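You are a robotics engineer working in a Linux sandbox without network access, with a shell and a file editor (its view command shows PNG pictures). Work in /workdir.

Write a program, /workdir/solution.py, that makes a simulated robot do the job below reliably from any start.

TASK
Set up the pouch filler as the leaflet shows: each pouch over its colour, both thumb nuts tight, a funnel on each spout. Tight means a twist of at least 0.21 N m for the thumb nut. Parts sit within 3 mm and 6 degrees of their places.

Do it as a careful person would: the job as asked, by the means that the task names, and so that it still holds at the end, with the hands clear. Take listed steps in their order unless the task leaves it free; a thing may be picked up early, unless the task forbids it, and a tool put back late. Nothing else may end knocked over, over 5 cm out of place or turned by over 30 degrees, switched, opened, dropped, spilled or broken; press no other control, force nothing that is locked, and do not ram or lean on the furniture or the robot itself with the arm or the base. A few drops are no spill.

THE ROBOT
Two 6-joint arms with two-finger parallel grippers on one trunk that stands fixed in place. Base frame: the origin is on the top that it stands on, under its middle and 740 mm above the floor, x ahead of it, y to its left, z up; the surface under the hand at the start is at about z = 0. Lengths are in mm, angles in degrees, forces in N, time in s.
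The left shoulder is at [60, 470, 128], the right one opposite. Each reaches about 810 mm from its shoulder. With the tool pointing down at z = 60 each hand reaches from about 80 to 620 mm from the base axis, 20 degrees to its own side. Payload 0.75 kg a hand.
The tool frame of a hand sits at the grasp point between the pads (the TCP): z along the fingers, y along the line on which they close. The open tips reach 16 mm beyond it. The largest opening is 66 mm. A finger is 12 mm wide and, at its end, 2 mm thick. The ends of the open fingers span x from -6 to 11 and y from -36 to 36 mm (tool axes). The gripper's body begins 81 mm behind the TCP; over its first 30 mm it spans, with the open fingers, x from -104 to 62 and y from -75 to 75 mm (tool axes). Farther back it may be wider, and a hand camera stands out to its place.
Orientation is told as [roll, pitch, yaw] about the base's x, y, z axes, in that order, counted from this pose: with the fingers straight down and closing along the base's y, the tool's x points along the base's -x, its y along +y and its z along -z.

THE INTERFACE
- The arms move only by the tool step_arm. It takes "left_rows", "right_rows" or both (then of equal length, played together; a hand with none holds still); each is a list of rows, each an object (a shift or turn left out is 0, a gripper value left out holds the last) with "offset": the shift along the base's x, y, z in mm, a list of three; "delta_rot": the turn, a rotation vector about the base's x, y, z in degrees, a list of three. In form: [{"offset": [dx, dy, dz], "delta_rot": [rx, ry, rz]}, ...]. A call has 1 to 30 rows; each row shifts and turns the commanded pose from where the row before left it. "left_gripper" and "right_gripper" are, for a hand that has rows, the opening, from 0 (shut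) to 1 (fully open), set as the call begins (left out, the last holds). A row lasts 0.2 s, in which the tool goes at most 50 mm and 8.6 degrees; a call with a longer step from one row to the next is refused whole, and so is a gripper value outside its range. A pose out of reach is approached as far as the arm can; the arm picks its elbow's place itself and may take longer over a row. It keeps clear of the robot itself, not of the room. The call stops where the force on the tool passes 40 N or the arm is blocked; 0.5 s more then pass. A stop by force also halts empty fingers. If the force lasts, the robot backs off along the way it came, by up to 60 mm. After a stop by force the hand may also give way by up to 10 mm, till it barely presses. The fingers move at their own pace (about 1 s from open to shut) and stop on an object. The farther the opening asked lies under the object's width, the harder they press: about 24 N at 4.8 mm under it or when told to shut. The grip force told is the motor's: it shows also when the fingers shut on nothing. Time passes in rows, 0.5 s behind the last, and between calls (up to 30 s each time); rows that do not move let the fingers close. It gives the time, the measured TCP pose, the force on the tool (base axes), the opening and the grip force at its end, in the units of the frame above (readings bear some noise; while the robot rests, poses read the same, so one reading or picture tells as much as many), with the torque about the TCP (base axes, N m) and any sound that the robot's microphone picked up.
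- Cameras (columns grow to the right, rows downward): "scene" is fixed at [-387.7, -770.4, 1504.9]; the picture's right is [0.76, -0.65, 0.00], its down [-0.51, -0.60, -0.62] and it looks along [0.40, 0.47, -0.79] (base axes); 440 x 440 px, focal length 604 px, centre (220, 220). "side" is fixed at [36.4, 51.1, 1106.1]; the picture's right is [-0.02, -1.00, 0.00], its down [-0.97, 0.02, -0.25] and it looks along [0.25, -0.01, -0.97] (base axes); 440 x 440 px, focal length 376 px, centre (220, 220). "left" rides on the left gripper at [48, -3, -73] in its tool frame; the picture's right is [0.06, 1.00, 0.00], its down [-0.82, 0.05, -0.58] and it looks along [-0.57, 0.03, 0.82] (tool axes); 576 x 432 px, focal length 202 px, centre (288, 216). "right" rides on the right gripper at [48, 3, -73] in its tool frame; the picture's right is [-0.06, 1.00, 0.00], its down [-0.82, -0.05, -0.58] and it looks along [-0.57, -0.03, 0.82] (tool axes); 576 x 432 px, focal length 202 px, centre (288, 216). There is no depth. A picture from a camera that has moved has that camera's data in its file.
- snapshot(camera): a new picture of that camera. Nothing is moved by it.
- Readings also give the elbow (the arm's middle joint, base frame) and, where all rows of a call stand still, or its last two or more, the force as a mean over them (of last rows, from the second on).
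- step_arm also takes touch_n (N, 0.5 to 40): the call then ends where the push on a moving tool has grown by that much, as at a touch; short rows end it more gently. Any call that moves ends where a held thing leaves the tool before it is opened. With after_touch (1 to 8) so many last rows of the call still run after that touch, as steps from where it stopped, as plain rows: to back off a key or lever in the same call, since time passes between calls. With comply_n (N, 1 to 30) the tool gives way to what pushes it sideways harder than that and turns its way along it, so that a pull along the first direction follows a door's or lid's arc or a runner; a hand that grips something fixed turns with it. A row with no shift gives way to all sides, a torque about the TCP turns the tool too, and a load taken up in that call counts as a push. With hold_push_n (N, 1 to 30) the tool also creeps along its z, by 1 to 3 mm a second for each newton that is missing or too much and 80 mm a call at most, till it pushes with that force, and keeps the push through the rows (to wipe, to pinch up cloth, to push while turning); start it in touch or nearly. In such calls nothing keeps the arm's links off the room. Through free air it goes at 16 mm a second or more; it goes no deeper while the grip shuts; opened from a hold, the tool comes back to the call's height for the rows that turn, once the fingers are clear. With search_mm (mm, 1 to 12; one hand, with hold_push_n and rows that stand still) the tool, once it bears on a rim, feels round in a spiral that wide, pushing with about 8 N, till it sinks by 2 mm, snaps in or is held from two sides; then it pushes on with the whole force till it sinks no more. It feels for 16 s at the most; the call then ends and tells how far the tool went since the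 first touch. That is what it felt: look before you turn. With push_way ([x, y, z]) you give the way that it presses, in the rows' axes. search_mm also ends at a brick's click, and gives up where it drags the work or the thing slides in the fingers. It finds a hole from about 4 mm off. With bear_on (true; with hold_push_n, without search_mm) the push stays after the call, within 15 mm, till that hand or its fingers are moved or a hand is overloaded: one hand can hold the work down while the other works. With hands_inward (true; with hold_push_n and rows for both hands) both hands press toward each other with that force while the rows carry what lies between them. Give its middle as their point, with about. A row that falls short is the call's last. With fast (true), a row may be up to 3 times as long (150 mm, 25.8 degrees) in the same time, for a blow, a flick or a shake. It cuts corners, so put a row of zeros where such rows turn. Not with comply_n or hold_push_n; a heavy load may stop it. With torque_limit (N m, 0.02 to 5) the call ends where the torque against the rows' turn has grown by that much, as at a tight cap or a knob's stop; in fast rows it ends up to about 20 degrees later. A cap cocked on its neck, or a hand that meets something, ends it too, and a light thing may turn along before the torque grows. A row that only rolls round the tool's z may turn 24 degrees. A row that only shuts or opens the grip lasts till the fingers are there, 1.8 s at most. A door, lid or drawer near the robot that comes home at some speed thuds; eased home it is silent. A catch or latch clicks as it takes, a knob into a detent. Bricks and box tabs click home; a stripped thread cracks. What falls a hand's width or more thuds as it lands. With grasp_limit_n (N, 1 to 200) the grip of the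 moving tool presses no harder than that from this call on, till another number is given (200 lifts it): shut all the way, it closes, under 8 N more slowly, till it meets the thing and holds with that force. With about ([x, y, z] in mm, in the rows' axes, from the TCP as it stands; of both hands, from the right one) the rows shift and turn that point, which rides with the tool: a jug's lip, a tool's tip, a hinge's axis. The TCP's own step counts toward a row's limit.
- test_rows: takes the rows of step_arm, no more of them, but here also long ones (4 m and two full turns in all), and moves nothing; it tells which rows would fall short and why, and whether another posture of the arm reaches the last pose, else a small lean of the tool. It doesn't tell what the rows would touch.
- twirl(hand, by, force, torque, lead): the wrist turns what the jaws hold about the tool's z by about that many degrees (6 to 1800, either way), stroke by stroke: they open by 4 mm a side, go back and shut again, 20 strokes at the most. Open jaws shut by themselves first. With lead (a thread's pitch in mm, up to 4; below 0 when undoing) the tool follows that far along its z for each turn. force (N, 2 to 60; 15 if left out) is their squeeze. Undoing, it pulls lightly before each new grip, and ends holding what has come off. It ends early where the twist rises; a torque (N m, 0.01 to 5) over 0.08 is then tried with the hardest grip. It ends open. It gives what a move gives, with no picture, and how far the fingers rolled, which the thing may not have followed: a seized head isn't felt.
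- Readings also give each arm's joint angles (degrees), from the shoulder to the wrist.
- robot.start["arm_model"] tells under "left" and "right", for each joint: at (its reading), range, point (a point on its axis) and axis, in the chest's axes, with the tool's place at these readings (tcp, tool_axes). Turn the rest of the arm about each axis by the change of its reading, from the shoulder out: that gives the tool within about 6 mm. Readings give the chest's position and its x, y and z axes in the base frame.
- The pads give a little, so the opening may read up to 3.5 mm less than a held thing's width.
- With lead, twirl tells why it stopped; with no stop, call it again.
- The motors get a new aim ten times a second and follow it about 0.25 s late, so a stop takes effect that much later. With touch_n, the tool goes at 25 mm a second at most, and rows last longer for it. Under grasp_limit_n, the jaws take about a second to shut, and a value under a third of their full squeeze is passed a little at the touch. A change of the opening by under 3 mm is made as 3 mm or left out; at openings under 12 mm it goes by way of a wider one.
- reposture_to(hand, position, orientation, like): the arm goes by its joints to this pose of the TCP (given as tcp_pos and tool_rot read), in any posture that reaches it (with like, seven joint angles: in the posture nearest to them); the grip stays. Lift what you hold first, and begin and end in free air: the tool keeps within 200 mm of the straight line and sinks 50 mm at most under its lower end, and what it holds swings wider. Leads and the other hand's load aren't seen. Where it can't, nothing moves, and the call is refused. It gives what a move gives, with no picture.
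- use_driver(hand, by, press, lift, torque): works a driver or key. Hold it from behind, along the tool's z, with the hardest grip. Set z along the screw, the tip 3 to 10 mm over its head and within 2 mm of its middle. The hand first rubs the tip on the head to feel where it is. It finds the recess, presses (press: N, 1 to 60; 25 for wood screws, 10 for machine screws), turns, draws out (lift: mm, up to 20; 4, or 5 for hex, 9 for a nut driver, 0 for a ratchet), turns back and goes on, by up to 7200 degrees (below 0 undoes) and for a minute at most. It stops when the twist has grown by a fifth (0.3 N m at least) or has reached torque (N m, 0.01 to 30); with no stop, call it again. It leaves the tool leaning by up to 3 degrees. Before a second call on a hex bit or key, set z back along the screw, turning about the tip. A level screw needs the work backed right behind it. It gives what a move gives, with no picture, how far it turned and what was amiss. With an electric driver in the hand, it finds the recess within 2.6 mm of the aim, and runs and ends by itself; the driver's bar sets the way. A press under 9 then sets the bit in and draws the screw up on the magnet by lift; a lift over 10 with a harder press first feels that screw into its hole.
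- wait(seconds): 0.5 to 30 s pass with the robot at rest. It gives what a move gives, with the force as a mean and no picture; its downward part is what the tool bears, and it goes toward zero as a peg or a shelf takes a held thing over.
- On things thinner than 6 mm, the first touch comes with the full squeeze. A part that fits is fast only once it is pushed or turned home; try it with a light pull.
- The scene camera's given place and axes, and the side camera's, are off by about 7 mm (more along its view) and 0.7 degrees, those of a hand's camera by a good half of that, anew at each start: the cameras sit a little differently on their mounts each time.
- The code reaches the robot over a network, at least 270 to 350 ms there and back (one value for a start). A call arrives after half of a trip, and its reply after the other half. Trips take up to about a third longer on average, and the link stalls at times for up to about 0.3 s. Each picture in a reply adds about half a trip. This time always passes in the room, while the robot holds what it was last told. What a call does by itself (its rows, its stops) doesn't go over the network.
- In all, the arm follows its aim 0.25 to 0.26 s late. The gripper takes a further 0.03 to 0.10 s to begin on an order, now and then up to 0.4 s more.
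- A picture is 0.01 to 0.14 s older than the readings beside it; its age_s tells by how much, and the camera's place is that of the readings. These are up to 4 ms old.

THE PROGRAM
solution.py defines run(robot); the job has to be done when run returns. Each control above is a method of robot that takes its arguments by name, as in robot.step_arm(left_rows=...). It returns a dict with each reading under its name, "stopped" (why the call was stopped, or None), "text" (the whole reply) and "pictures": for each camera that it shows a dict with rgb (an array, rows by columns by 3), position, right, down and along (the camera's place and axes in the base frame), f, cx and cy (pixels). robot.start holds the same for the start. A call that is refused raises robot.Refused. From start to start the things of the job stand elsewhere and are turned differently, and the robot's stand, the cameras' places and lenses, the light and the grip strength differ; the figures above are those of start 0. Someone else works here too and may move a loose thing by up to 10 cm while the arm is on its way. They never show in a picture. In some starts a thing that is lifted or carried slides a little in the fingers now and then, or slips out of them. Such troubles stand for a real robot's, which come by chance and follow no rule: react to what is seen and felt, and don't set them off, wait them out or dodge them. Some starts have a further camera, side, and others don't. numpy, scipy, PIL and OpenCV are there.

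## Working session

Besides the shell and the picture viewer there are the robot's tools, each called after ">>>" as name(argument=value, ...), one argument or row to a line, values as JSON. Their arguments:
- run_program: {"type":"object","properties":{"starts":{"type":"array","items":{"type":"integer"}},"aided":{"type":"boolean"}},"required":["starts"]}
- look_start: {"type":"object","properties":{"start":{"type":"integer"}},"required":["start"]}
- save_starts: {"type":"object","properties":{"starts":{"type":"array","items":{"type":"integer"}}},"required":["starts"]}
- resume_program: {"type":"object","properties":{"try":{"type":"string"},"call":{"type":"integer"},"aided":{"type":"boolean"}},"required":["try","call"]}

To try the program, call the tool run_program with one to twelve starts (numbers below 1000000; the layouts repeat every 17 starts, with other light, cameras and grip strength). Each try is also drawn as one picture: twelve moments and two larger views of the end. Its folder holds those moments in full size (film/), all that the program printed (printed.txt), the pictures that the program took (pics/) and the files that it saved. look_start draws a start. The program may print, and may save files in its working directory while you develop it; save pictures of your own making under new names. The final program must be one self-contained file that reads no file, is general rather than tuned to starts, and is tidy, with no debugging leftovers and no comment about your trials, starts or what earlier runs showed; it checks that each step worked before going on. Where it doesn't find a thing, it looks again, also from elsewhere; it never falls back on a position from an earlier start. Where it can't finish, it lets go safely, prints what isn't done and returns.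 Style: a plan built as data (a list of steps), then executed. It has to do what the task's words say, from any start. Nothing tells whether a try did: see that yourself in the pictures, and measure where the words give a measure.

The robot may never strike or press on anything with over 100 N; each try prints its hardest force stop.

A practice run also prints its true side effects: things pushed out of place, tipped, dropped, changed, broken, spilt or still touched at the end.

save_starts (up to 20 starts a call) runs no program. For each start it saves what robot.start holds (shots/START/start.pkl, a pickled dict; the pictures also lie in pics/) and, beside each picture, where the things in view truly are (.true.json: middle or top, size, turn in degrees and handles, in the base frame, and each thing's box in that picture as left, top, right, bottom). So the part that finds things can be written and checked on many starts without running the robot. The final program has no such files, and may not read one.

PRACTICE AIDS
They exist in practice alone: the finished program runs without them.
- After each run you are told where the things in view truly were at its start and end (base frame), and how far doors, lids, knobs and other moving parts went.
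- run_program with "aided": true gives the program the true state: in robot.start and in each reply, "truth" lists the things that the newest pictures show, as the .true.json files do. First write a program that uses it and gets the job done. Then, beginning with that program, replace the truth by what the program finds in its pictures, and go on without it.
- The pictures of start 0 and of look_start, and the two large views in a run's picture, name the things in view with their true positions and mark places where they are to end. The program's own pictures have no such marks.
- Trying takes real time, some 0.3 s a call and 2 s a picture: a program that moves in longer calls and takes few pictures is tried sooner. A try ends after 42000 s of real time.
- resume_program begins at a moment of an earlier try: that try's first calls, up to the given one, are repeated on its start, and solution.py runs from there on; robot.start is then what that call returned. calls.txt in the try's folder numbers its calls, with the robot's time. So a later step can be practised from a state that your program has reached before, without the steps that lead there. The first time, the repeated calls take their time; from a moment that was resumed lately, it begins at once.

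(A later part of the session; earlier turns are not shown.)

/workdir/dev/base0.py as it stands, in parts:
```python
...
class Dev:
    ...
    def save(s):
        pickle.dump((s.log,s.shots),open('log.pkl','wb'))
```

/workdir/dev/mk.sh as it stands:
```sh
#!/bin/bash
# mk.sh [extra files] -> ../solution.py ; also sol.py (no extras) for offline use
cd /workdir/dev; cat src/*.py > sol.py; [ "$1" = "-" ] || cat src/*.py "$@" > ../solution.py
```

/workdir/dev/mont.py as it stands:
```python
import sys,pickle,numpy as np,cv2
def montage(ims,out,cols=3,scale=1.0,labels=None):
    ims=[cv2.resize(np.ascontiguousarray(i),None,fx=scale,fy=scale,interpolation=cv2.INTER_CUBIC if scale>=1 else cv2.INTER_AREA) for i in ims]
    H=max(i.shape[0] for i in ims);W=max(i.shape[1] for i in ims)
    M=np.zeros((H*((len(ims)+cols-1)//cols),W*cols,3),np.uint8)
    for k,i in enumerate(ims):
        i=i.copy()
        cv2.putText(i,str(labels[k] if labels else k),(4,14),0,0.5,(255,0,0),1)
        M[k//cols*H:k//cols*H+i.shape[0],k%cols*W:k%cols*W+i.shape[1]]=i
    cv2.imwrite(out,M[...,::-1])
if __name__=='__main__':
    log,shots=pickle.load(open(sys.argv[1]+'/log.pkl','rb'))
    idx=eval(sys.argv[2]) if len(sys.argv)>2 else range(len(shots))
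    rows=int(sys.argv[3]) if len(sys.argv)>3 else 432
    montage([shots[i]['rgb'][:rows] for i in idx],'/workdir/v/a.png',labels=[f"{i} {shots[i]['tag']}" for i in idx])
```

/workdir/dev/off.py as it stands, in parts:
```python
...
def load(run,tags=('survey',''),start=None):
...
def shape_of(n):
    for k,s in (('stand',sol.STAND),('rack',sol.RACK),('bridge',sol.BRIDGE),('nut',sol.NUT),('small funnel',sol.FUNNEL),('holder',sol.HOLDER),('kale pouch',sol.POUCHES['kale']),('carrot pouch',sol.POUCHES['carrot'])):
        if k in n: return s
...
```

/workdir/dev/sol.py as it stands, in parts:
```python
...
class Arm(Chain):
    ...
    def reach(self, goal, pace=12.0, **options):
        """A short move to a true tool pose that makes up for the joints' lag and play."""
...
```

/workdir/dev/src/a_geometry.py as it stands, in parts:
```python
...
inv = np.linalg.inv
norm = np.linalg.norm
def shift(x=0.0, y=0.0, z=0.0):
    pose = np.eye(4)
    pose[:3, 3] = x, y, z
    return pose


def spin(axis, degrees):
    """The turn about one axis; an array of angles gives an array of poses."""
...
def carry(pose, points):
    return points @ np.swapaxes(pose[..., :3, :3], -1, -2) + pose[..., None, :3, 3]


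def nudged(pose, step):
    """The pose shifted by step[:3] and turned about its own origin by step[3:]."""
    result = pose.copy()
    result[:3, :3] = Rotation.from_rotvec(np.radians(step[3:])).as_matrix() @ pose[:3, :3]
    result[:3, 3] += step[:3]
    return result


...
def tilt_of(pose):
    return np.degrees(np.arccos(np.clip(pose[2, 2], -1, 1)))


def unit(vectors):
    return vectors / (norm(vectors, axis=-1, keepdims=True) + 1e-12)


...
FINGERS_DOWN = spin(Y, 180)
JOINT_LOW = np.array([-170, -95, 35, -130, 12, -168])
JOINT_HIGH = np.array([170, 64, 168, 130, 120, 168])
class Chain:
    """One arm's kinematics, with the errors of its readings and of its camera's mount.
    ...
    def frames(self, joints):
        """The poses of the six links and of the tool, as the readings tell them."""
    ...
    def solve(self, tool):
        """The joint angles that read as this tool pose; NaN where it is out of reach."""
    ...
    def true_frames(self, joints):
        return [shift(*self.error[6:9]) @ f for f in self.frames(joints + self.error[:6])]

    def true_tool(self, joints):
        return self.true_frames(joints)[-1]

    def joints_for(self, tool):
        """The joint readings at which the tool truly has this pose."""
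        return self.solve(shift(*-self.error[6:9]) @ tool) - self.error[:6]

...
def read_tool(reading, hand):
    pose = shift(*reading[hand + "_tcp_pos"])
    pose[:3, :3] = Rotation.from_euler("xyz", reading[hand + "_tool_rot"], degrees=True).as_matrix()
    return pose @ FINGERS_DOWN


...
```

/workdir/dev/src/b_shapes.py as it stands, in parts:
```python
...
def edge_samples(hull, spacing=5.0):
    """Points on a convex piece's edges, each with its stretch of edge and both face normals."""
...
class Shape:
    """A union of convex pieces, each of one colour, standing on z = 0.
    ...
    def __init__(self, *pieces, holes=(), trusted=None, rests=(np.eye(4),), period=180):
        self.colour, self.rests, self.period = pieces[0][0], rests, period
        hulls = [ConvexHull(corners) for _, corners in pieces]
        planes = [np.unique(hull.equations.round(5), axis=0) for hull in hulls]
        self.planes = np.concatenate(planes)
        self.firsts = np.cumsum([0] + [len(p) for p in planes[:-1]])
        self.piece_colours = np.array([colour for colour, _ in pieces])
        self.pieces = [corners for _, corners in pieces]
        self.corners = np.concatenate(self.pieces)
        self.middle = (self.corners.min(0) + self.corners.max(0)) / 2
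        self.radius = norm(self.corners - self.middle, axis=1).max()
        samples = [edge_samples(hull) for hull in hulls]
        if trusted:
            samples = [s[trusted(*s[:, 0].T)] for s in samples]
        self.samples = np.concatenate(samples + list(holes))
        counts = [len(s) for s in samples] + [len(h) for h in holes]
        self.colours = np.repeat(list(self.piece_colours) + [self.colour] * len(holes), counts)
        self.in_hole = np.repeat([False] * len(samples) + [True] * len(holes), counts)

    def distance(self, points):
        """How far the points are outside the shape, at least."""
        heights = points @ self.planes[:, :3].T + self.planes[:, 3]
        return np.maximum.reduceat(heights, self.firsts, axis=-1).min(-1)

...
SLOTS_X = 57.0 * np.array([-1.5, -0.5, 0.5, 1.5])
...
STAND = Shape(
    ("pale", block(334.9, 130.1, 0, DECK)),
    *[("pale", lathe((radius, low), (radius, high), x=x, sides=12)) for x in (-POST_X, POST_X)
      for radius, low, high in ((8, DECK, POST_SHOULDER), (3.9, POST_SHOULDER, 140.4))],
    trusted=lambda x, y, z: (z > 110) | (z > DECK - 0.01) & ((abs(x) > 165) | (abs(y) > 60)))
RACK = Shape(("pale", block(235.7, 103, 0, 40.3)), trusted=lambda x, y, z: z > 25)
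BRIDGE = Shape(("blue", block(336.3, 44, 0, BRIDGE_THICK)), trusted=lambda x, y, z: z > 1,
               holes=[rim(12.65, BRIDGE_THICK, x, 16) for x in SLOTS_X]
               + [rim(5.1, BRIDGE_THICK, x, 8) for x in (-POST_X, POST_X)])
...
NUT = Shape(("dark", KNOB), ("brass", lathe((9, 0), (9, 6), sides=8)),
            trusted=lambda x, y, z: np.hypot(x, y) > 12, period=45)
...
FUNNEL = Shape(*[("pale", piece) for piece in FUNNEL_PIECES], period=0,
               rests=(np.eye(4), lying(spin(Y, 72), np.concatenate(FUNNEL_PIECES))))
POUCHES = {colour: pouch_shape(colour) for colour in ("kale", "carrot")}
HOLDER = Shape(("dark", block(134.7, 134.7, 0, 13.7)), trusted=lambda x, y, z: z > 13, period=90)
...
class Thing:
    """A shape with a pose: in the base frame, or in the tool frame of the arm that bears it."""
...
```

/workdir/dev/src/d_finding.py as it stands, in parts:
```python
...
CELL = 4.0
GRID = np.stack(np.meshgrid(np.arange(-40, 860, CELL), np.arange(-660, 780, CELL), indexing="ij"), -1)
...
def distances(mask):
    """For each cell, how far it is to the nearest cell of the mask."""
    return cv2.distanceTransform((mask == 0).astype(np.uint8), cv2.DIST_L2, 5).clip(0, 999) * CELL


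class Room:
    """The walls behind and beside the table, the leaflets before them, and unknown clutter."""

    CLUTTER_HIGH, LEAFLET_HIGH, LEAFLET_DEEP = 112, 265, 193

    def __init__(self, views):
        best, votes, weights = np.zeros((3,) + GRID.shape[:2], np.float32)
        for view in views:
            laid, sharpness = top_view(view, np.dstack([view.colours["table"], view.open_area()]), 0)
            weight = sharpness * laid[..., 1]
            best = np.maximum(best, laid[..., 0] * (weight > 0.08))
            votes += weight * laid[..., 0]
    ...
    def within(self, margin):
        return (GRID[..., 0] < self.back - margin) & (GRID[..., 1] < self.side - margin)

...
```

View /workdir/start0/pics/000_scene.png

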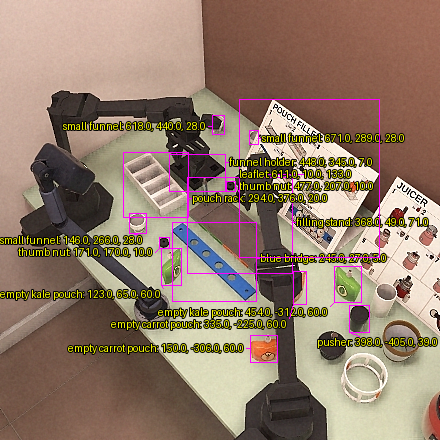

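View /workdir/start0/pics/000_side.png

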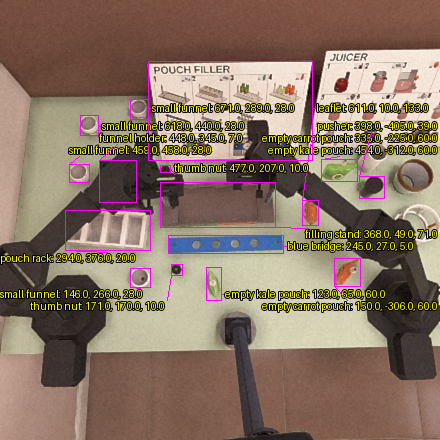

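```bash
cd /workdir; cat > dev/lay.py <<'E'
import json,glob,pickle,sys
def truth(s):
    T={}
    for f in glob.glob(f'/workdir/shots/{s}/pics/*.true.json'):
        for t in json.load(open(f))['things']:
            T[(t['name'],tuple(t['centre']))]=t
    return [T[k] for k in sorted(T)]
if __name__=='__main__':
  for s in range(17):
    out={}
    for t in truth(s):
        n=t['name'].replace('empty ','').replace('small ','').replace(' pouch','').replace('pouch ','').replace('filling ','').replace('blue ','').replace('thumb ','').replace('funnel holder','hold')
        out.setdefault(n,[]).append('%d,%d'%tuple(t['centre'][:2])+(('/%d'%t['yaw']) if n in('rack','stand','bridge','kale','carrot') else '')+(('T%d'%t['tilt']) if t['tilt'] else ''))
    print(s,'; '.join(n+' '+' '.join(v) for n,v in out.items()))
E
python3 dev/lay.py
```

```text
0 bridge 245,27/-89; carrot 150,-306/144 335,-225/-176; kale 123,65/15 454,-312/-89; stand 368,49/-89; hold 448,345; leaflet 611,10; rack 294,376/-96; pusher 398,-405; funnel 146,266 459,458 618,440 671,289; nut 171,170 477,207
1 auger 288,-460; bridge 206,-5/-79; carrot 365,-354/109 469,-184/93; kale 259,-309/-158 470,-381/15; stand 357,-5/-90; hold 438,248; leaflet 634,-31; rack 297,315/-92; funnel 167,258 445,446 482,288 607,242; nut 467,-68 482,69
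2 auger 288,-460; bridge 256,-24/-92; carrot 411,-323/55 453,-232/-175; kale 122,-85/122 235,-330/-133; stand 369,-7/-88; hold 461,292; rack 283,312/-84; pusher 398,-455; funnel 168,194 377,198T72 420,425 493,155; nut 108,16 486,-20
3 auger 288,-460; bridge 242,-5/-90; carrot 297,-310/-97 464,-94/-93; kale 149,-266/-13 452,-287/97; stand 353,-15/-90; hold 431,260; leaflet 650,-2; rack 232,346/60; funnel 380,435 388,220 474,123 524,395; nut 141,-85 499,50
4 auger 288,-460; bridge 240,-5/-90; carrot 126,-40/-150 485,-140/5; kale 187,-330/-78 346,-321/-21; stand 357,-5/-90; hold 454,321; leaflet 642,-5; rack 133,301/-159; funnel 329,235 412,278 482,198 592,274; nut 439,-218 443,-305
5 auger 288,-460; bridge 218,-38/-92; carrot 488,-173/-67 499,-314/85; kale 271,-354/-42 398,-283/-127; stand 351,10/-91; hold 445,302; leaflet 652,-9; rack 282,389/-89; funnel 82,117 466,388 615,355 622,256; nut 480,-15 506,136
6 auger 288,-460; bridge 235,46/-92; carrot 313,-229/-140 422,-251/89; kale 188,-231/58 460,-364/61; stand 359,12/-93; hold 448,295; rack 309,373/-90; pusher 398,-455; funnel 80,214 418,489 531,444 602,255; nut 468,169 471,-158
7 auger 288,-460; beaker 488,-465; bridge 200,23/-109; carrot 139,-246/97 334,-382/173; kale 311,-312/-8 465,-243/-59; stand 357,-5/-90; rack 300,328/-95; pusher 398,-455; funnel 107,244 454,437 472,161 582,378; nut 432,-337 474,73
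8 bridge 190,-5/-90; carrot 275,-349/12 424,-197/124; kale 305,-257/-172 382,-363/92; stand 302,16/-89; hold 398,295; leaflet 585,-15; rack 236,445/-85; pusher 348,-455; funnel 310,262 392,497 544,255 545,340; nut 119,-71 421,151
9 auger 288,-360; bridge 205,44/-101; carrot 335,-237/-121 454,-146/30; kale 210,-212/10 469,-230/-170; stand 357,128/-88; hold 448,395; rack 291,465/-88; pusher 398,-355; funnel 108,281 410,561 555,520 576,389; nut 479,-7 566,-140
10 beaker 488,-465; bridge 240,-5/-90; carrot 213,-360/-122 264,-248/-134; kale 136,5/172 404,-359/-29; stand 345,6/-90; rack 192,301/-6; pusher 398,-455; funnel 100,78 333,454 381,262 558,347; strainer 423,-575; nut 463,-164 465,-74
11 auger 288,-460; bridge 240,-12/-91; carrot 114,-345/-179 444,-294/-156; kale 128,-131/117 334,-260/8; stand 378,-10/-86; hold 448,295; rack 203,280/-13; pusher 398,-455; funnel 326,458 406,253 417,430 630,289; nut 137,74 495,143
12 auger 288,-460; bridge 192,-18/-85; carrot 257,-261/12 453,-237/-140; kale 262,-359/47 403,-330/7; stand 357,-5/-90; hold 440,285; rack 184,280/-10; pusher 398,-455; funnel 397,244 481,396 562,289 647,284; nut 480,145 481,6
13 bridge 227,26/-94; carrot 167,-246/40 364,-228/2; kale 439,-308/-7 476,-137/124; stand 351,-16/-92; hold 457,330; leaflet 635,-19; rack 193,275/175; pusher 398,-455; funnel 305,393 411,367 564,441T72 597,265; nut 482,82 502,16
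14 auger 288,-460; beaker 488,-465; bridge 240,-5/-90; carrot 110,-123/120 176,-257/31; kale 326,-242/-62 481,-207/-59; stand 347,10/-90; rack 159,313/24; pusher 398,-455; funnel 439,456 491,-51 494,117 576,293; nut 402,-204 470,43
15 bridge 241,20/-90; carrot 219,-314/-98 319,-267/-162; kale 108,-47/-18 467,-352/-130; stand 364,-11/-88; hold 448,295; leaflet 645,-11; rack 285,334/-88; pusher 398,-455; funnel 158,269 393,418 395,188T56 597,280; nut 483,-84 490,-193
16 auger 288,-460; bridge 219,4/-84; carrot 232,-287/31 393,-279/-84; kale 63,-149/-17 487,-304/-117; stand 348,9/-88; hold 448,295; leaflet 638,24; rack 105,263/-11; funnel 282,407 406,253 473,482 574,335; nut 348,216 488,-57
```

```bash
cd /workdir/dev; cat > lg.py <<'E'
import pickle,sys,time,os
os.system('/workdir/dev/mk.sh -')
from sol import *
import sol
from mont import montage
np.set_printoptions(precision=2,suppress=True,linewidth=170)
def log_of(run): return pickle.load(open(f'/workdir/runs/{run}/log.pkl','rb'))
def pics(log): 
    return [(i,k['camera'],r['pictures'][k['camera']],r) for i,(n,k,r) in enumerate(log) if n=='snapshot']
E
python3 -c "
from lg import *
L=log_of('008_start2'); P=pics(L); print(len(P),[k for k in P[0][3]]); print(P[0][3]['text'][:600])
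montage([p[2]['rgb'] for p in P[:12]],'../v/a.png',4,0.7)
"; ls ../runs/008_start2 ../runs/008_start2/film
```

```text
24 ['stopped', 'text', 'taken', 'truth', 'pictures']
taken
../runs/008_start2:
calls.txt
film
film.png
log.pkl
pics
printed.txt
solution.py

../runs/008_start2/film:
00_0s.png
01_18s.png
02_31s.png
03_52s.png
04_64s.png
05_86s.png
06_100s.png
07_118s.png
08_133s.png
09_160s.png
10_182s.png
11_209s.png
```

View /workdir/v/a.png

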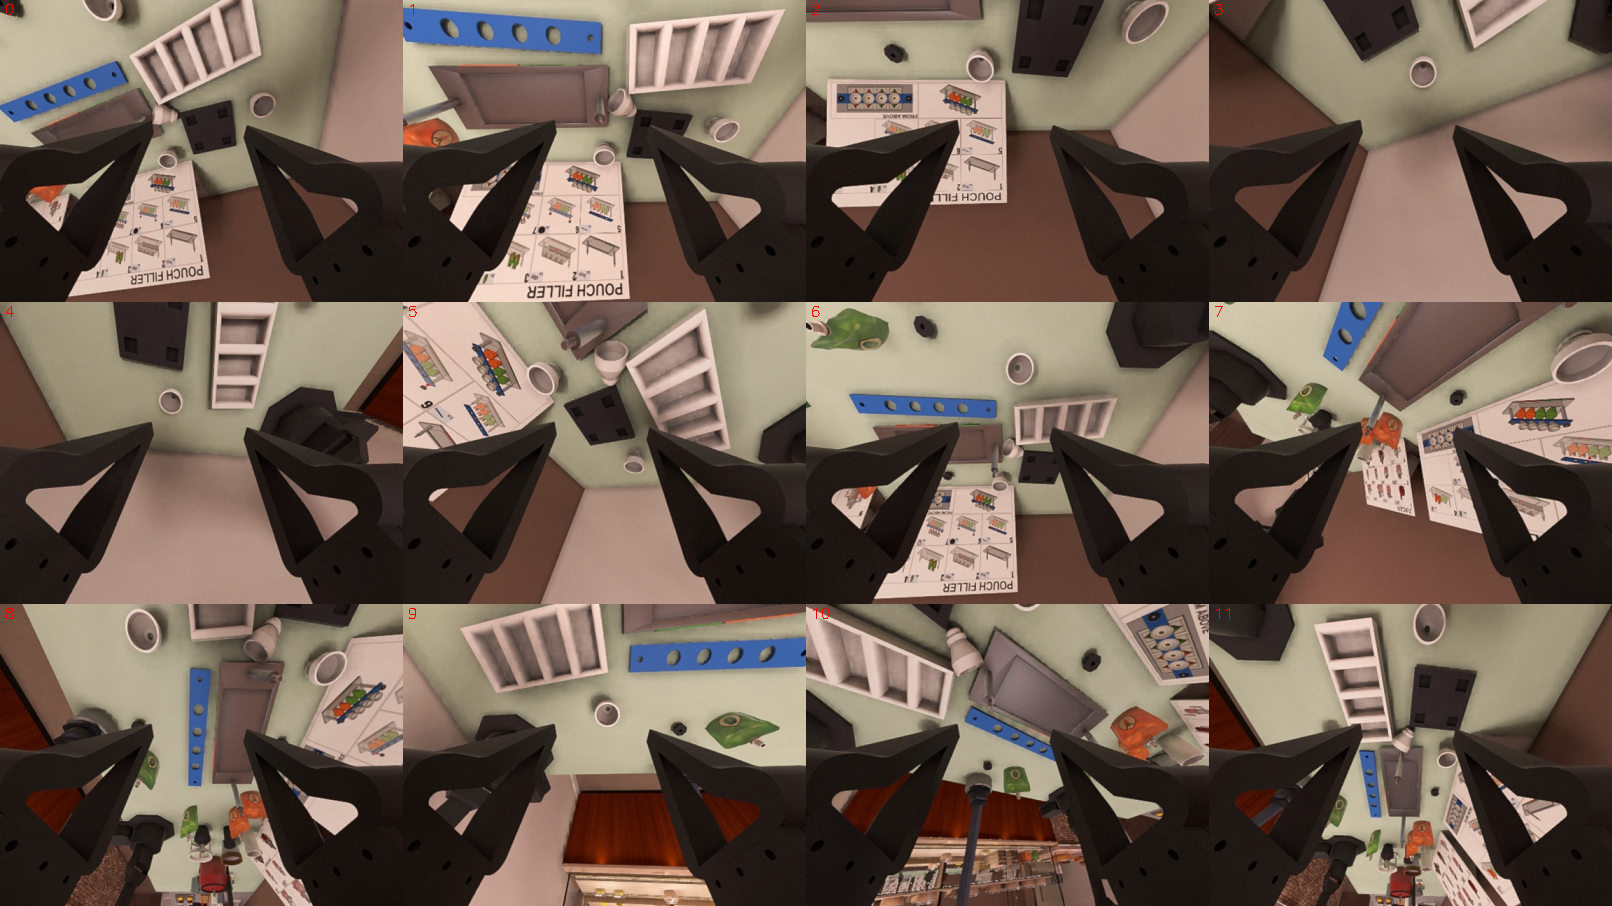

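```bash
cd /workdir/dev; cat > sag.py <<'E'
from lg import *
rows=[]
for run in ('008_start0','008_start2','008_start13'):
    L=log_of(run); st=L[0][2]
    C={h:Chain(s,np.eye(4)) for h,s in (('left',1),('right',-1))}
    aim={h:read_tool(st,h) for h in C}; last={h:C[h].solve(aim[h]) for h in C}
    for n,k,r in L[1:]:
        if n=='reposture_to':
            h=k['hand']; aim[h]=read_tool({h+'_tcp_pos':k['position'],h+'_tool_rot':k['orientation']},h)
        if n=='step_arm' and isinstance(r,dict):
            for h in C:
                if h+'_rows' in k:
                    q0=C[h].solve(aim[h])
                    for row in k[h+'_rows']: aim[h]=nudged(aim[h],np.r_[row['offset'],row['delta_rot']])
                    qa=C[h].solve(aim[h]); q=C[h].solve(read_tool(r,h))
                    F=C[h].frames(q); rr=lambda p:np.hypot(*(p[:2,3]-C[h].shoulder[:2]))
                    rows.append(np.r_[qa-q,qa-q0,rr(F[2]),rr(F[3]),rr(F[6]),len(k[h+'_rows']),int(run[9:]),C[h].side,q-last[h]]); last[h]=q
R=np.array(rows); np.save('/tmp/sag.npy',R)
big=R[:,15]>4
for r in R[big][:30]: print(r[:6],r[6:12].round(0),r[12:18].round(0))
for j in range(6):
    m=abs(R[:,6+j])>3
    A=np.c_[np.ones(len(R)),np.sign(R[:,6+j]),R[:,12]/100,R[:,13]/100,R[:,14]/100][m]
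    c=np.linalg.lstsq(A,R[m,j],rcond=None)[0]; print(j,c,np.std(R[m,j]-A@c),np.std(R[m,j]),np.mean(R[m,j]),m.sum())
E
python3 sag.py
```

```text
[-0.05 -1.51  0.31  0.09 -0.07 -0.03] [-35. -17.   8.   0.   8. -35.] [  6. 288. 284.   8.   0.   1.]
[-0.35 -0.88 -0.14 -0.02 -0.22 -0.45] [-41. -50.  54.  -0.  -4. -41.] [  9. 285. 280.  12.   0.  -1.]
[ 0.04  0.25 -1.06  0.04  0.08 -0.35] [18.  8. -8.  0.  0. -2.] [ 25. 319. 316.   6.   0.   1.]
[ 0.08  0.2  -1.52  0.1   0.1   0.21] [ 19.  20. -18.  -0.  -2.  39.] [131. 427. 422.   8.   0.   1.]
[ 0.02 -1.26 -0.34 -0.11 -0.13  0.11] [ -5.  -9.   9. -18. -17.  -6.] [ 91. 387. 444.   7.   0.   1.]
[-0.39 -1.23 -0.17  0.12 -0.09  0.02] [-23. -10.  10.   4.  11.  36.] [ 37. 333. 355.  12.   0.   1.]
[-0.06 -1.12 -1.08  0.11  0.41  0.15] [-4. -0. -5. 13. 12. 33.] [ 35. 325. 319.   9.   0.   1.]
[ 0.23 -0.1  -0.6  -0.38  0.15 -0.01] [ 36.   3.  16. -18. -28.   3.] [ 48. 348. 380.   9.   0.   1.]
[ 0.28 -1.07 -1.03  0.17  0.43  0.23] [ 13.  -1. -15.  18.  24. -49.] [ 50. 344. 338.  13.   0.   1.]
[-0.15 -0.49  0.1   0.49 -0.67 -0.69] [-16.   8.   8.  13. -50. -65.] [ 90. 389. 496.  12.   0.   1.]
[ 0.2  -0.2  -0.96  0.08  0.18 -0.38] [  9.   7. -24. -13.  50. -31.] [121. 414. 411.  12.   0.   1.]
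[-0.18 -1.33 -0.13  0.16 -0.01 -0.35] [ -1. -18.  23.   0.  -5. -96.] [ 33. 331. 326.  17.   0.   1.]
[ 0.21 -0.23 -1.28  0.22  0.59  0.54] [-23.  28. -32.  15.   2.  15.] [167. 461. 467.   9.   0.   1.]
[-0.12 -1.35 -0.38  0.01  0.2   0.28] [-14. -20.  19. -15.   3.  43.] [ 75. 368. 362.  12.   0.   1.]
[-0.04 -1.12 -0.06  0.15  0.11  0.59] [ -8. -15.  17.   0.  -1.  82.] [  8. 286. 282.  15.   0.   1.]
[ 0.33 -0.21 -0.87 -0.2   0.2  -0.21] [18.  8. -8.  0.  0. -2.] [ 28. 321. 318.   6.   0.  -1.]
[ 0.15  0.07 -1.51 -0.1   0.45  0.13] [ 19.  20. -18.  -0.  -2.  39.] [131. 427. 424.   8.   0.  -1.]
[-0.16 -1.61  0.31 -0.37 -0.74 -0.11] [ -5.  -9.   9. -18. -17.  -6.] [ 93. 388. 445.   7.   0.  -1.]
[-0.13 -1.3   0.06 -0.   -0.14  0.11] [-23. -10.  10.   4.  11.  36.] [ 38. 333. 355.  12.   0.  -1.]
[-0.22 -1.09 -0.52 -0.05 -0.01  0.06] [-4. -0. -5. 13. 12. 33.] [ 35. 324. 319.   9.   0.  -1.]
[ 0.15 -0.2  -0.29 -0.18 -0.    0.18] [ 36.   3.  16. -18. -28.   3.] [ 49. 348. 381.   9.   0.  -1.]
[ 0.19 -0.9  -0.55  0.17  0.01 -0.17] [ 13.  -1. -15.  18.  24. -49.] [ 49. 343. 338.  13.   0.  -1.]
[-0.23 -0.12 -0.35  0.43 -0.14 -0.41] [-16.   8.   8.  13. -50. -65.] [ 88. 387. 495.  12.   0.  -1.]
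[ 0.15 -0.35 -0.72 -0.06  0.35 -0.26] [  9.   7. -24. -13.  50. -31.] [122. 415. 412.  12.   0.  -1.]
[-0.2  -1.05 -0.15 -0.01 -0.02 -0.29] [ -1. -18.  23.   0.  -5. -96.] [ 32. 329. 325.  17.   0.  -1.]
[-0.05 -0.57 -0.47  0.18  0.    0.06] [-23.  28. -32.  15.   2.  15.] [168. 462. 467.   9.   0.  -1.]
[-0.39 -1.51  0.   -0.04  0.11  0.19] [-14. -20.  19. -15.   3.  43.] [ 75. 368. 363.  12.   0.  -1.]
[-0.17 -0.87 -0.19  0.02 -0.08  0.14] [ -8. -15.  17.  -0.  -1.  82.] [  9. 285. 281.  15.   0.  -1.]
[ 0.04 -0.14 -0.91  0.16  0.07  0.09] [ 30.  36. -40.   0.   4.  30.] [170. 459. 455.   9.   0.   1.]
[-0.1  -0.33 -0.17  0.12 -0.11  0.15] [-0.  1.  1.  0. -1.  0.] [141. 441. 441.   5.   0.   1.]
0 [-0.93  0.13 -0.31  0.34 -0.02] 0.14061171978233028 0.2010202392482434 -0.011209124501828658 123
1 [ 3.22  0.7   1.02 -1.15 -0.13] 0.23327887780462686 0.6675967983162193 -0.816942797889647 126
2 [ 0.88  0.39  0.4  -0.6   0.14] 0.3359521618995918 0.5311207150601777 -0.42212547628675984 149
3 [ 2.24  0.16  0.97 -0.82  0.01] 0.1440635946547897 0.24423364306202014 0.029314131909928078 69
4 [-0.    0.21  0.03  0.21 -0.21] 0.26460781434566405 0.3681044063280139 -0.002773666646220363 115
5 [-0.3   0.17 -0.09  0.21 -0.1 ] 0.17663986676853455 0.25381856868216246 0.0073031539613352715 120
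```

```bash
cd /workdir/dev; cat > src/e_planning.py <<'E'


# ------------------------------------------------------------- grasps and free ways

PAD = np.array([3.8, 0.0, 12.3])
Part = namedtuple("Part", "shape count turns grasps spares width opening squeeze entry")
Move = namedtuple("Move", "cost arm thing pick place")


def pinches(z, headings, leans, off_centre=0.0):
    """Tool poses, in a part's frame, that put the pads on its axis at height z."""
    return np.array([shift(z=z) @ spin(Z, heading) @ spin(Y, lean) @ FINGERS_DOWN
                     @ shift(off_centre) @ shift(*-PAD) for heading in headings for lean in leans])


def turns(step):
    return spin(Z, np.arange(0, 360, step))


NONE = np.zeros((0, 4, 4))
SPOUT_PINCHES = pinches(106.5, range(0, 180, 15), range(-60, 61, 10))
PARTS = {
    "rack": Part(RACK, 1, turns(180), pinches(26, [90], range(-30, 31, 10)), NONE, 18.5, 38, 200, 50),
    "kale": Part(POUCHES["kale"], 2, turns(180), SPOUT_PINCHES, NONE, 16, 40, 200, 75),
    "carrot": Part(POUCHES["carrot"], 2, turns(180), SPOUT_PINCHES, NONE, 16, 40, 200, 75),
    "bridge": Part(BRIDGE, 1, turns(180), pinches(8, [0], range(-35, 36, 5)), NONE, 44, 58, 200, 45),
    "nut": Part(NUT, 2, turns(45), pinches(9.5, [22.5], [0], PAD[0]),
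                pinches(11, [22.5], range(-50, 51, 10)), 28, 46, 200, 40),
    "funnel": Part(FUNNEL, 4, turns(15), pinches(47, [0], range(-100, 101, 10)), NONE, 52.6, 66, 200, 65)}
HOVER = 55

ARM_BALLS = {1: np.array([(0, 0, z, 45) for z in (150, 225, 300)]),
             2: np.array([(x, 0, 0, 42) for x in range(0, 301, 60)])}
BODY_BALLS = [(48, 0, -88, 22), (-82, 0, -112, 31), (-45, 0, -118, 26), (0, 0, -135, 40), (0, 0, -170, 36),
              *[(0, y, -98, 25) for y in (-52, -26, 0, 26, 52)]]
FINGER_BALLS = np.concatenate([
    np.array(tip) + np.outer([0, 0.1, 0.22, 0.4, 0.65, 1], np.subtract(root, tip)) for tip, root in (
        ((9, 1, 16.7, 0), (9, 36, -37, 2)), ((9, 1, 16.7, 0), (21, 8, -46, 2)),
        ((-1.3, 1, 16, 0), (-26, 8, -57, 2)), ((-1.3, 2, 16, 0), (-21, 29, -57, 2)),
        ((4, 3, 10, 2), (-2, 19, -62, 24)))])


def hand_balls(opening, held=None):
    """Balls (x, y, z, radius) in the tool frame that cover the hand and what it holds."""
    finger = FINGER_BALLS + (0, opening / 2, 0, 0)
    balls = [BODY_BALLS, finger, finger * (1, -1, 1, 1)]
    if held:
        skin = carry(held.pose, held.shape.skin)
        balls.append(np.c_[skin, np.full(len(skin), 2)])
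    return np.concatenate(balls)


def gaps_to(things, room, points, radii):
    """The least distance of each set of balls to the table, the room and each of the things."""
    x, y, z = np.moveaxis(points, -1, 0)
    cells = ((points[..., :2] - GRID[0, 0]) / CELL).round().astype(int).clip(0, np.array(GRID.shape[:2]) - 1)
    clutter = np.maximum(room.clutter[cells[..., 0], cells[..., 1]], z - room.CLUTTER_HIGH)
    walls = np.minimum.reduce([room.back - x, room.side - y, np.hypot(x, y) - room.TRUNK, clutter])
    gaps = [(z - radii).min(-1), (walls - radii).min(-1)]
    for thing in things:
        corners = carry(thing.pose, thing.shape.corners)
        outside = np.maximum(corners.min(0) - points, points - corners.max(0)).max(-1) - radii
        near = outside < 40
        outside[near] = (thing.shape.distance(carry(inv(thing.pose), points[near]))
                         - np.broadcast_to(radii, near.shape)[near])
        gaps.append(outside.min(-1))
    return np.stack(gaps, -1)


def crowding(gaps, wanted):
    return (np.maximum(1 - gaps / wanted, 0)**2).sum(-1)


def leeway(joints):
    """How far each joint is from its limits; below zero where the pose is out of reach."""
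    return np.nan_to_num(np.minimum(joints - JOINT_LOW, JOINT_HIGH - joints), nan=-1)


class Planner:
    """Finds grasps and ways among the given things."""

    def __init__(self, room, things):
        self.room, self.things = room, [thing for thing in things if not thing.bearer]

    def without(self, thing):
        return Planner(self.room, [other for other in self.things if other is not thing])

    def gaps(self, arm, joints, hand):
        frames, balls = arm.true_frames(joints), {**ARM_BALLS, 6: hand}
        points = np.concatenate([carry(frames[link], balls[link][:, :3]) for link in balls], -2)
        radii = np.concatenate([balls[link][:, 3] for link in balls])
        gaps = gaps_to(self.things, self.room, points, radii)
        other_arm = (points[..., 1] * arm.side - radii).min(-1) + 290
        return np.concatenate([gaps, other_arm[..., None]], -1)

    def efforts(self, arm, tools, opening, height):
        """What it costs to come down from this height to each tool pose; infinite where it can't."""
        joints = np.stack([arm.joints_for(shift(z=z) @ tools) for z in np.linspace(0, height, 4)], -2)
        spare = leeway(joints).min(-2)
        fit = (spare.min(-1) > 0) & (abs(tools[..., 2, 1]) < 0.2) & (tools[..., 2, 2] < 0.1)
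        gaps = self.gaps(arm, joints[fit], hand_balls(opening)).min(-2)
        cost = (4 * crowding(gaps[:, 1:], 30) + crowding(spare[fit], 15) + 2 * (1 + tools[fit][:, 2, 2])
                + np.maximum(tools[fit][:, 2, 0], 0))
        costs = np.full(fit.shape, np.inf)
        costs[fit] = np.where(gaps.min(-1) > 1.2, cost, np.inf)
        return costs

    def options(self, arm, part, pose, grasps, height):
        """For each grasp, the cost and the tool pose of its best turn about the part's axis."""
        tools = pose @ part.turns[:, None] @ grasps
        costs = self.efforts(arm, tools, part.opening, height)
        return costs.min(0), tools[costs.argmin(0), np.arange(len(grasps))]

    def move(self, arms, thing, target, final=True):
        """The easiest way to take the thing to the target with one grasp, or None."""
        part, planner, moves = PARTS[thing.name], self.without(thing), []
        grasps = part.grasps if final else np.concatenate([part.grasps, part.spares])
        for arm in arms:
            taking, picks = planner.options(arm, part, thing.pose, grasps, HOVER)
            able = np.isfinite(taking)
            if able.any():
                putting, places = planner.options(arm, part, target, grasps[able], part.entry if final else 40)
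                costs = taking[able] + putting
                best = costs.argmin()
                moves.append(Move(costs[best], arm, thing, picks[able][best], places[best]))
        return cheapest(moves)

    def free_spots(self, thing, later):
        """Poses on the bare table where the thing could wait, the nearest and roomiest first."""
        others = self.without(thing).things + later.things
        spots = GRID[::8, ::8][(self.room.bare & self.room.within(60) & (GRID[..., 0] > 70))[::8, ::8]]
        spots = spots[(abs(spots[:, 1]) < 380) & (spots[:, 0] < 520)]
        shape = thing.shape
        level = thing.pose.copy() if tilt_of(thing.pose) > 60 else spin(Z, heading_of(thing.pose))
        level[:2, 3] = 0
        rests = [spin(Z, turn) @ rest for rest in (level, np.eye(4))[:1 + (tilt_of(level) > 1)]
                 for turn in range(0, 360 if tilt_of(rest) > 1 else max(shape.period, 1), 45)]
        poses = np.array([shift(*spot) @ rest for spot in spots for rest in rests])
        gaps = gaps_to(others, self.room, carry(poses, shape.skin), 0)[:, 1:]
        costs = 3 * crowding(gaps, 40) + norm(poses[:, :2, 3] - thing.pose[:2, 3], axis=1) / 300
        clear = gaps.min(1) > 18
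        return poses[clear][costs[clear].argsort()]

    def relay(self, arms, thing, target, later):
        """A move to a spot from which the thing can be taken to the target among the later things."""
        moves = []
        for spot in self.free_spots(thing, later)[:400]:
            onward = later.move(arms, Thing(thing.name, thing.shape, spot), target)
            first = onward and self.move(arms, thing, spot, final=False)
            if first:
                moves.append(first._replace(cost=first.cost + onward.cost))
                if len(moves) == 12 or moves[-1].cost < 1:
                    break
        return cheapest(moves)

    def way_costs(self, arm, starts, ends, hand, least):
        """What the straight ways between joint angles cost; infinite where they come too close."""
        shares = np.linspace(0, 1, 4 + int(abs(ends - starts)[..., :3].max() / 3))
        gaps = self.gaps(arm, starts[..., None, :] + shares[:, None] * (ends - starts)[..., None, :], hand)
        length = norm((ends - starts) * (1, 1, 1, 0.3, 0.5, 0.2), axis=-1)
        cost = length * (1 + 60 * crowding(gaps, 40).mean(-1))
        return np.where((gaps > least).all((-1, -2)), cost, np.inf)

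    def route(self, arm, start, end, hand):
        """Joint waypoints from start to end that keep clear of everything, or None."""
        least = np.minimum(self.gaps(arm, np.array([start, end]), hand).min(0) - 3, 12)
        if self.gaps(arm, np.linspace(start, end, 30), hand).min() > 38:
            return [end]
        random, sides = np.random.default_rng(0), []
        for joints in (start, end):
            steps = random.normal(size=(160, 6)) * (60, 60, 0, 15, 15, 15) * random.random((160, 1))
            steps[:, 2] = random.random(160) * 230
            steps[:7] = np.outer(np.arange(7), (0, 0, 30, 0, 0, 0))
            vias = arm.joints_for(np.array([nudged(arm.true_tool(joints), step) for step in steps]))
            vias = np.r_[[joints], vias[leeway(vias).min(1) > 0][:60]]
            costs = self.way_costs(arm, np.broadcast_to(joints, vias.shape), vias, hand, least)
            best = np.argsort(costs + 400 * crowding(self.gaps(arm, vias, hand), 40))
            best = np.r_[best[:5], best[5:][np.argsort(-arm.true_tool(vias[best[5:]])[:, 2, 3]
                                                       + costs[best[5:]])[:4]]]
            sides.append((vias[best], costs[best]))
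        (firsts, leaving), (lasts, arriving) = sides
        pairs = np.broadcast_arrays(firsts[:, None], lasts[None])
        costs = leaving[:, None] + self.way_costs(arm, *pairs, hand, least) + arriving
        i, j = np.unravel_index(costs.argmin(), costs.shape)
        return [firsts[i], lasts[j], end] if np.isfinite(costs[i, j]) else None


def cheapest(moves):
    return min((move for move in moves if move and np.isfinite(move.cost)), key=lambda move: move.cost,
               default=None)
E
python3 - <<'E'
import re
p='/workdir/dev/src/a_geometry.py'; s=open(p).read()
s=s.replace('''def unit(vectors):''','''def heading_of(pose):
    return np.degrees(np.arctan2(pose[1, 0], pose[0, 0]))


def unit(vectors):''');open(p,'w').write(s)
p='/workdir/dev/src/b_shapes.py'; s=open(p).read()
s=s.replace('''        samples = [edge_samples(hull) for hull in hulls]
''','''        samples = [edge_samples(hull) for hull in hulls]
        skin = np.concatenate([self.corners] + [s[:, 0] for s in samples])
        self.skin = skin[np.unique(skin // 14, axis=0, return_index=True)[1]]
''');open(p,'w').write(s)
p='/workdir/dev/src/d_finding.py'; s=open(p).read()
s=s.replace("CLUTTER_HIGH, LEAFLET_HIGH, LEAFLET_DEEP = 112, 265, 193","TRUNK, CLUTTER_HIGH, LEAFLET_HIGH, LEAFLET_DEEP = 45, 112, 265, 193");open(p,'w').write(s)
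E
cat > pl.py <<'E'
from lg import *
from lay import truth
NAMES=(('stand','stand',STAND),('rack','rack',RACK),('bridge','bridge',BRIDGE),('nut','nut',NUT),('small funnel','funnel',FUNNEL),('holder','holder',HOLDER),('kale pouch','kale',POUCHES['kale']),('carrot pouch','carrot',POUCHES['carrot']))
def true_things(T):
    out=[]
    for t in T:
        for k,n,s in NAMES:
            if k in t['name']:
                out.append(Thing(n,s,shift(*t['centre'])@spin(Z,t['yaw'])@spin(Y,t['tilt'])@shift(z=-t['size'][2]/2-(.5 if t['size'][2] in(141,119,19) else 0)))); break
    return out
def world(s):
    T=truth(s); S=true_things(T); room=Room.__new__(Room); dx=-50*(s==8); dy={0:50,9:100}.get(s,0)
    room.back,room.side=748+dx,600+dy; m=np.zeros(GRID.shape[:2],bool); lf=(630+dx,dy-10)
    for t in T:
        if t['name'] in('auger','pusher','beaker'): m|=norm(GRID-t['centre'][:2],axis=-1)<t['size'][0]/2+10
        if t['name']=='leaflet': lf=t['centre'][:2]
    room.clutter=distances(m); room.bare=~m
    for yc in (lf[1],lf[1]-440):
        S.append(Thing('leaflet',Shape(('pale',np.array([(lf[0]-96+x,yc+y,z) for y in(-218,218) for x,z in((0,0),(193,0),(193,265))]))),np.eye(4)))
    return room,S
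def desc(m):
    if not m: return 'NONE'
    f=lambda p:'(%d,%d t%d%s)'%(*p[:2,3],180-tilt_of(p),'^' if p[2,0]>.05 else '')
    return '%s%.1f%s>%s'%('L' if m.arm.side>0 else 'R',m.cost,f(m.pick),f(m.place))
if __name__=='__main__':
  arms=[Chain(s,np.eye(4)) for s in(1,-1)]
  for s in eval(sys.argv[1]):
    t0=time.time(); room,S=world(s); st=[t for t in S if t.name=='stand'][0]
    steps=[('rack',shift(z=9))]+[(c,shift(x,0,13)@spin(Z,90)) for c,x in zip(('kale','kale','carrot','carrot'),SLOTS_X)]+[('bridge',shift(z=120))]+[('nut',shift(x,0,138)) for x in(-150,150)]+[('funnel',shift(x,0,120.5)) for x in SLOTS_X[::-1]]
    used=[]; out=[]; S0=[Thing(t.name,t.shape,t.pose) for t in S]
    for n,at in steps:
        P=Planner(room,S); tg=st.pose@at; loose=[t for t in S if t.name==n and t not in used]
        m=cheapest([P.move(arms,t,tg) for t in loose]); o=n+' '+desc(m)
        if not m or m.cost>4:
            t=m.thing if m else min(loose,key=lambda t:norm(t.middle-tg[:3,3]))
            r=P.relay(arms,t,tg,P.without(t)); o+=' relay '+desc(r)
            if n in('nut','bridge'):
                r0=Planner(room,S0).relay(arms,S0[S.index(t)],tg,P.without(t)); o+=' early '+desc(r0)
        else: t=m.thing
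        out.append(o); t.pose=tg; used.append(t)
    print(s,'%.0fs'%(time.time()-t0),' | '.join(o if ('relay' in o or len(sys.argv)>2) else o.split('(')[0] for o in out))
E
python3 pl.py "range(2)" v
```

```text
0 5s rack L0.8(297,375 t0)>(364,48 t0) | kale L0.0(124,68 t0)>(363,131 t0) | kale R0.8(451,-310 t30)>(366,74 t30) | carrot R0.3(149,-306 t19)>(368,19 t19) | carrot R0.1(335,-223 t10)>(370,-35 t10) | bridge L7.0(244,31 t5^)>(367,53 t5^) relay R6.9(244,31 t5^)>(183,-47 t5^) early R1.5(244,29 t5)>(118,-85 t5) | nut L1.9(171,170 t0)>(365,198 t0) | nut NONE relay L3.8(480,207 t0)>(212,46 t0) early L2.5(478,207 t10)>(152,-18 t10) | funnel L0.5(148,266 t30)>(368,-34 t30) | funnel L0.3(458,457 t19)>(368,21 t19) | funnel L0.1(618,438 t10)>(367,75 t10) | funnel L0.9(669,291 t30)>(366,137 t30)
1 5s rack L1.0(298,314 t10)>(358,-5 t10) | kale R0.7(259,-306 t30)>(355,78 t30) | kale R0.2(469,-381 t19)>(356,22 t19) | carrot R0.1(363,-353 t10)>(357,-32 t10) | carrot R0.0(465,-183 t0)>(357,-86 t0) | bridge R0.9(205,-3 t10)>(357,-3 t10) | nut NONE relay L3.7(483,71 t30)>(213,109 t30) early L2.2(481,68 t19)>(120,76 t19) | nut NONE relay R7.9(468,-72 t40)>(469,-248 t40) early R3.4(461,-65 t10^)>(210,-241 t10^) | funnel L0.9(171,260 t40)>(354,-86 t40) | funnel L0.6(442,444 t30)>(357,-30 t30) | funnel L0.2(482,288 t19)>(357,24 t19) | funnel L0.6(606,244 t30)>(357,83 t30)
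```

```bash
cd /workdir/dev; (python3 pl.py "range(2,10)" > /tmp/a.txt &  python3 pl.py "range(10,17)" > /tmp/b.txt; wait); cat /tmp/a.txt /tmp/b.txt
```

```text
2 13s rack L1.0 | kale L0.3 | kale R0.3 | carrot R0.1 | carrot R0.0 | bridge R11.9(255,-25 t10)>(368,-5 t10) relay L11.3(255,-25 t10)>(183,-53 t10) early R3.0(256,-21 t5)>(90,-212 t5) | nut L3.3 | nut NONE relay R11.7(487,-24 t40)>(441,-248 t40) early R2.4(485,-20 t19)>(183,43 t19) | funnel R0.9 | funnel L0.6 | funnel L0.3 | funnel L6.8(350,210 t41^)>(365,81 t30) relay L6.9(350,210 t41^)>(309,236 t30)
3 36s rack L1.2 | kale R0.5 | kale R0.2 | carrot R0.1 | carrot R0.1 | bridge NONE relay NONE early L3.1(242,-8 t0)>(122,105 t0) | nut L2.0 | nut NONE relay L5.1(496,55 t10^)>(210,13 t10^) early L3.6(498,50 t19)>(152,43 t19) | funnel L1.0 | funnel L0.6 | funnel L0.2 | funnel L0.1
4 12s rack L1.9 | kale R0.7 | kale R0.2 | carrot R0.1 | carrot R0.1 | bridge NONE relay R8.4(240,-1 t0)>(184,-16 t0) early L3.8(240,2 t19^)>(95,108 t19^) | nut NONE relay R2.1(438,-218 t19)>(183,-52 t19) early R2.2(439,-218 t19)>(120,107 t19) | nut R1.9 | funnel L0.9 | funnel L0.6 | funnel L0.2 | funnel L0.2
5 8s rack L0.8 | kale R0.9 | kale R0.7 | carrot R0.1 | carrot R0.0 | bridge L5.1(217,-42 t5^)>(351,14 t5^) relay L4.3(217,-41 t0)>(183,-55 t0) early L1.0(217,-41 t0)>(183,-55 t0) | nut L1.9 | nut NONE relay R7.2(479,-15 t19)>(472,-180 t19) early R2.4(479,-15 t19)>(279,-243 t19) | funnel R0.5 | funnel L0.5 | funnel L0.3 | funnel L0.6
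6 11s rack L0.8 | kale R0.9 | kale R0.5 | carrot R0.2 | carrot R0.0 | bridge L6.8(235,51 t10^)>(359,17 t10^) relay L6.9(235,51 t10^)>(183,38 t10^) early L1.5(234,42 t0)>(183,40 t0) | nut L4.7(468,169 t0)>(366,161 t0) relay L4.1(471,170 t0)>(308,298 t0) early L3.1(471,167 t0)>(155,170 t0) | nut R1.9 | funnel L0.9 | funnel L0.5 | funnel L0.2 | funnel L0.5
7 6s rack L1.0 | kale R0.7 | kale R0.3 | carrot R0.1 | carrot R0.0 | bridge R0.4 | nut L9.5(474,73 t0)>(357,145 t0) relay L7.2(477,77 t10^)>(472,262 t10^) early L3.5(474,71 t10)>(471,266 t10) | nut R1.9 | funnel L0.9 | funnel L0.6 | funnel L0.2 | funnel L0.1
8 12s rack L0.8 | kale R0.6 | kale R0.3 | carrot R0.1 | carrot R0.0 | bridge R12.6(190,0 t5^)>(302,11 t5^) relay R12.5(190,0 t5^)>(155,-215 t5^) early L2.9(190,-8 t0)>(120,168 t0) | nut L1.9 | nut NONE relay L2.2(424,152 t0)>(121,79 t0) early L1.9(424,152 t0)>(116,77 t0) | funnel L0.5 | funnel L0.2 | funnel L0.1 | funnel L0.3
9 10s rack L0.8 | kale L2.1 | kale R2.6 | carrot R0.9 | carrot R0.8 | bridge L0.4 | nut NONE relay R5.7(478,-9 t30)>(214,-17 t30) early R3.0(478,-7 t19)>(120,75 t19) | nut NONE relay NONE early NONE | funnel L0.2 | funnel L0.0 | funnel L0.0 | funnel L0.0
10 43s rack L1.2 | kale L0.0 | kale R0.4 | carrot R0.1 | carrot R0.0 | bridge NONE relay NONE early R6.0(240,-7 t30)>(85,-182 t30) | nut NONE relay R4.6(465,-76 t30)>(181,-52 t30) early R2.3(466,-73 t10)>(121,-83 t10) | nut R1.9 | funnel R0.1 | funnel L0.5 | funnel L0.2 | funnel L0.0
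11 9s rack L1.2 | kale R0.8 | kale R0.3 | carrot R0.1 | carrot R0.0 | bridge R3.9 | nut L1.9 | nut NONE relay L2.2(496,143 t10)>(216,45 t10) early L2.1(496,143 t10)>(152,10 t10) | funnel L1.2 | funnel L0.7 | funnel L0.3 | funnel L0.3
12 5s rack L1.1 | kale R0.7 | kale R0.2 | carrot R0.1 | carrot R0.0 | bridge R0.4 | nut L2.0 | nut NONE relay L8.4(481,8 t30)>(213,12 t30) early R2.8(480,5 t19)>(119,-116 t19) | funnel L0.9 | funnel L0.6 | funnel L0.2 | funnel L0.5
13 9s rack L1.0 | kale R0.5 | kale R0.2 | carrot R0.1 | carrot R0.0 | bridge R6.7(227,30 t5^)>(350,-20 t5^) relay R6.6(227,30 t5^)>(184,16 t5^) early R1.4(227,29 t0)>(184,15 t0) | nut L3.3 | nut NONE relay R5.2(500,13 t30)>(470,-246 t30) early L3.5(500,18 t30)>(122,74 t30) | funnel L0.9 | funnel L0.6 | funnel L0.3 | funnel L2.0
14 44s rack L1.8 | kale R0.9 | kale R0.4 | carrot R0.1 | carrot R0.0 | bridge NONE relay NONE early L3.4(240,-8 t0)>(184,8 t0) | nut NONE relay L8.6(471,48 t10^)>(477,239 t10^) early L4.3(470,43 t19)>(471,236 t19) | nut R4.9(402,-204 t0)>(347,-140 t0) relay R2.8(401,-208 t40)>(442,-248 t40) early R6.8(406,-200 t10^)>(436,-335 t10^) | funnel L0.9 | funnel L0.5 | funnel L0.2 | funnel R3.8
15 5s rack L1.0 | kale L0.4 | kale R0.2 | carrot R0.1 | carrot R0.0 | bridge R7.7(241,25 t10^)>(364,-16 t10^) relay L7.7(241,25 t10^)>(184,6 t10^) early R1.9(241,21 t10)>(118,77 t10) | nut NONE relay R5.8(483,-86 t30)>(213,-50 t30) early R1.9(484,-83 t10)>(150,76 t10) | nut R1.9 | funnel L1.0 | funnel L0.6 | funnel L0.3 | funnel L3.2
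16 6s rack L1.8 | kale R0.9 | kale R0.3 | carrot R0.1 | carrot R0.0 | bridge L6.1(219,1 t5)>(348,6 t5) relay L5.0(219,0 t0)>(184,8 t0) early R1.3(218,7 t0)>(183,-16 t0) | nut NONE relay L9.7(341,218 t50)>(305,296 t50) early L5.4(346,215 t10)>(313,299 t10) | nut NONE relay R5.6(488,-55 t10)>(471,-210 t10) early R2.1(489,-56 t10)>(473,-148 t10) | funnel L0.9 | funnel L0.5 | funnel L0.2 | funnel L0.0
```

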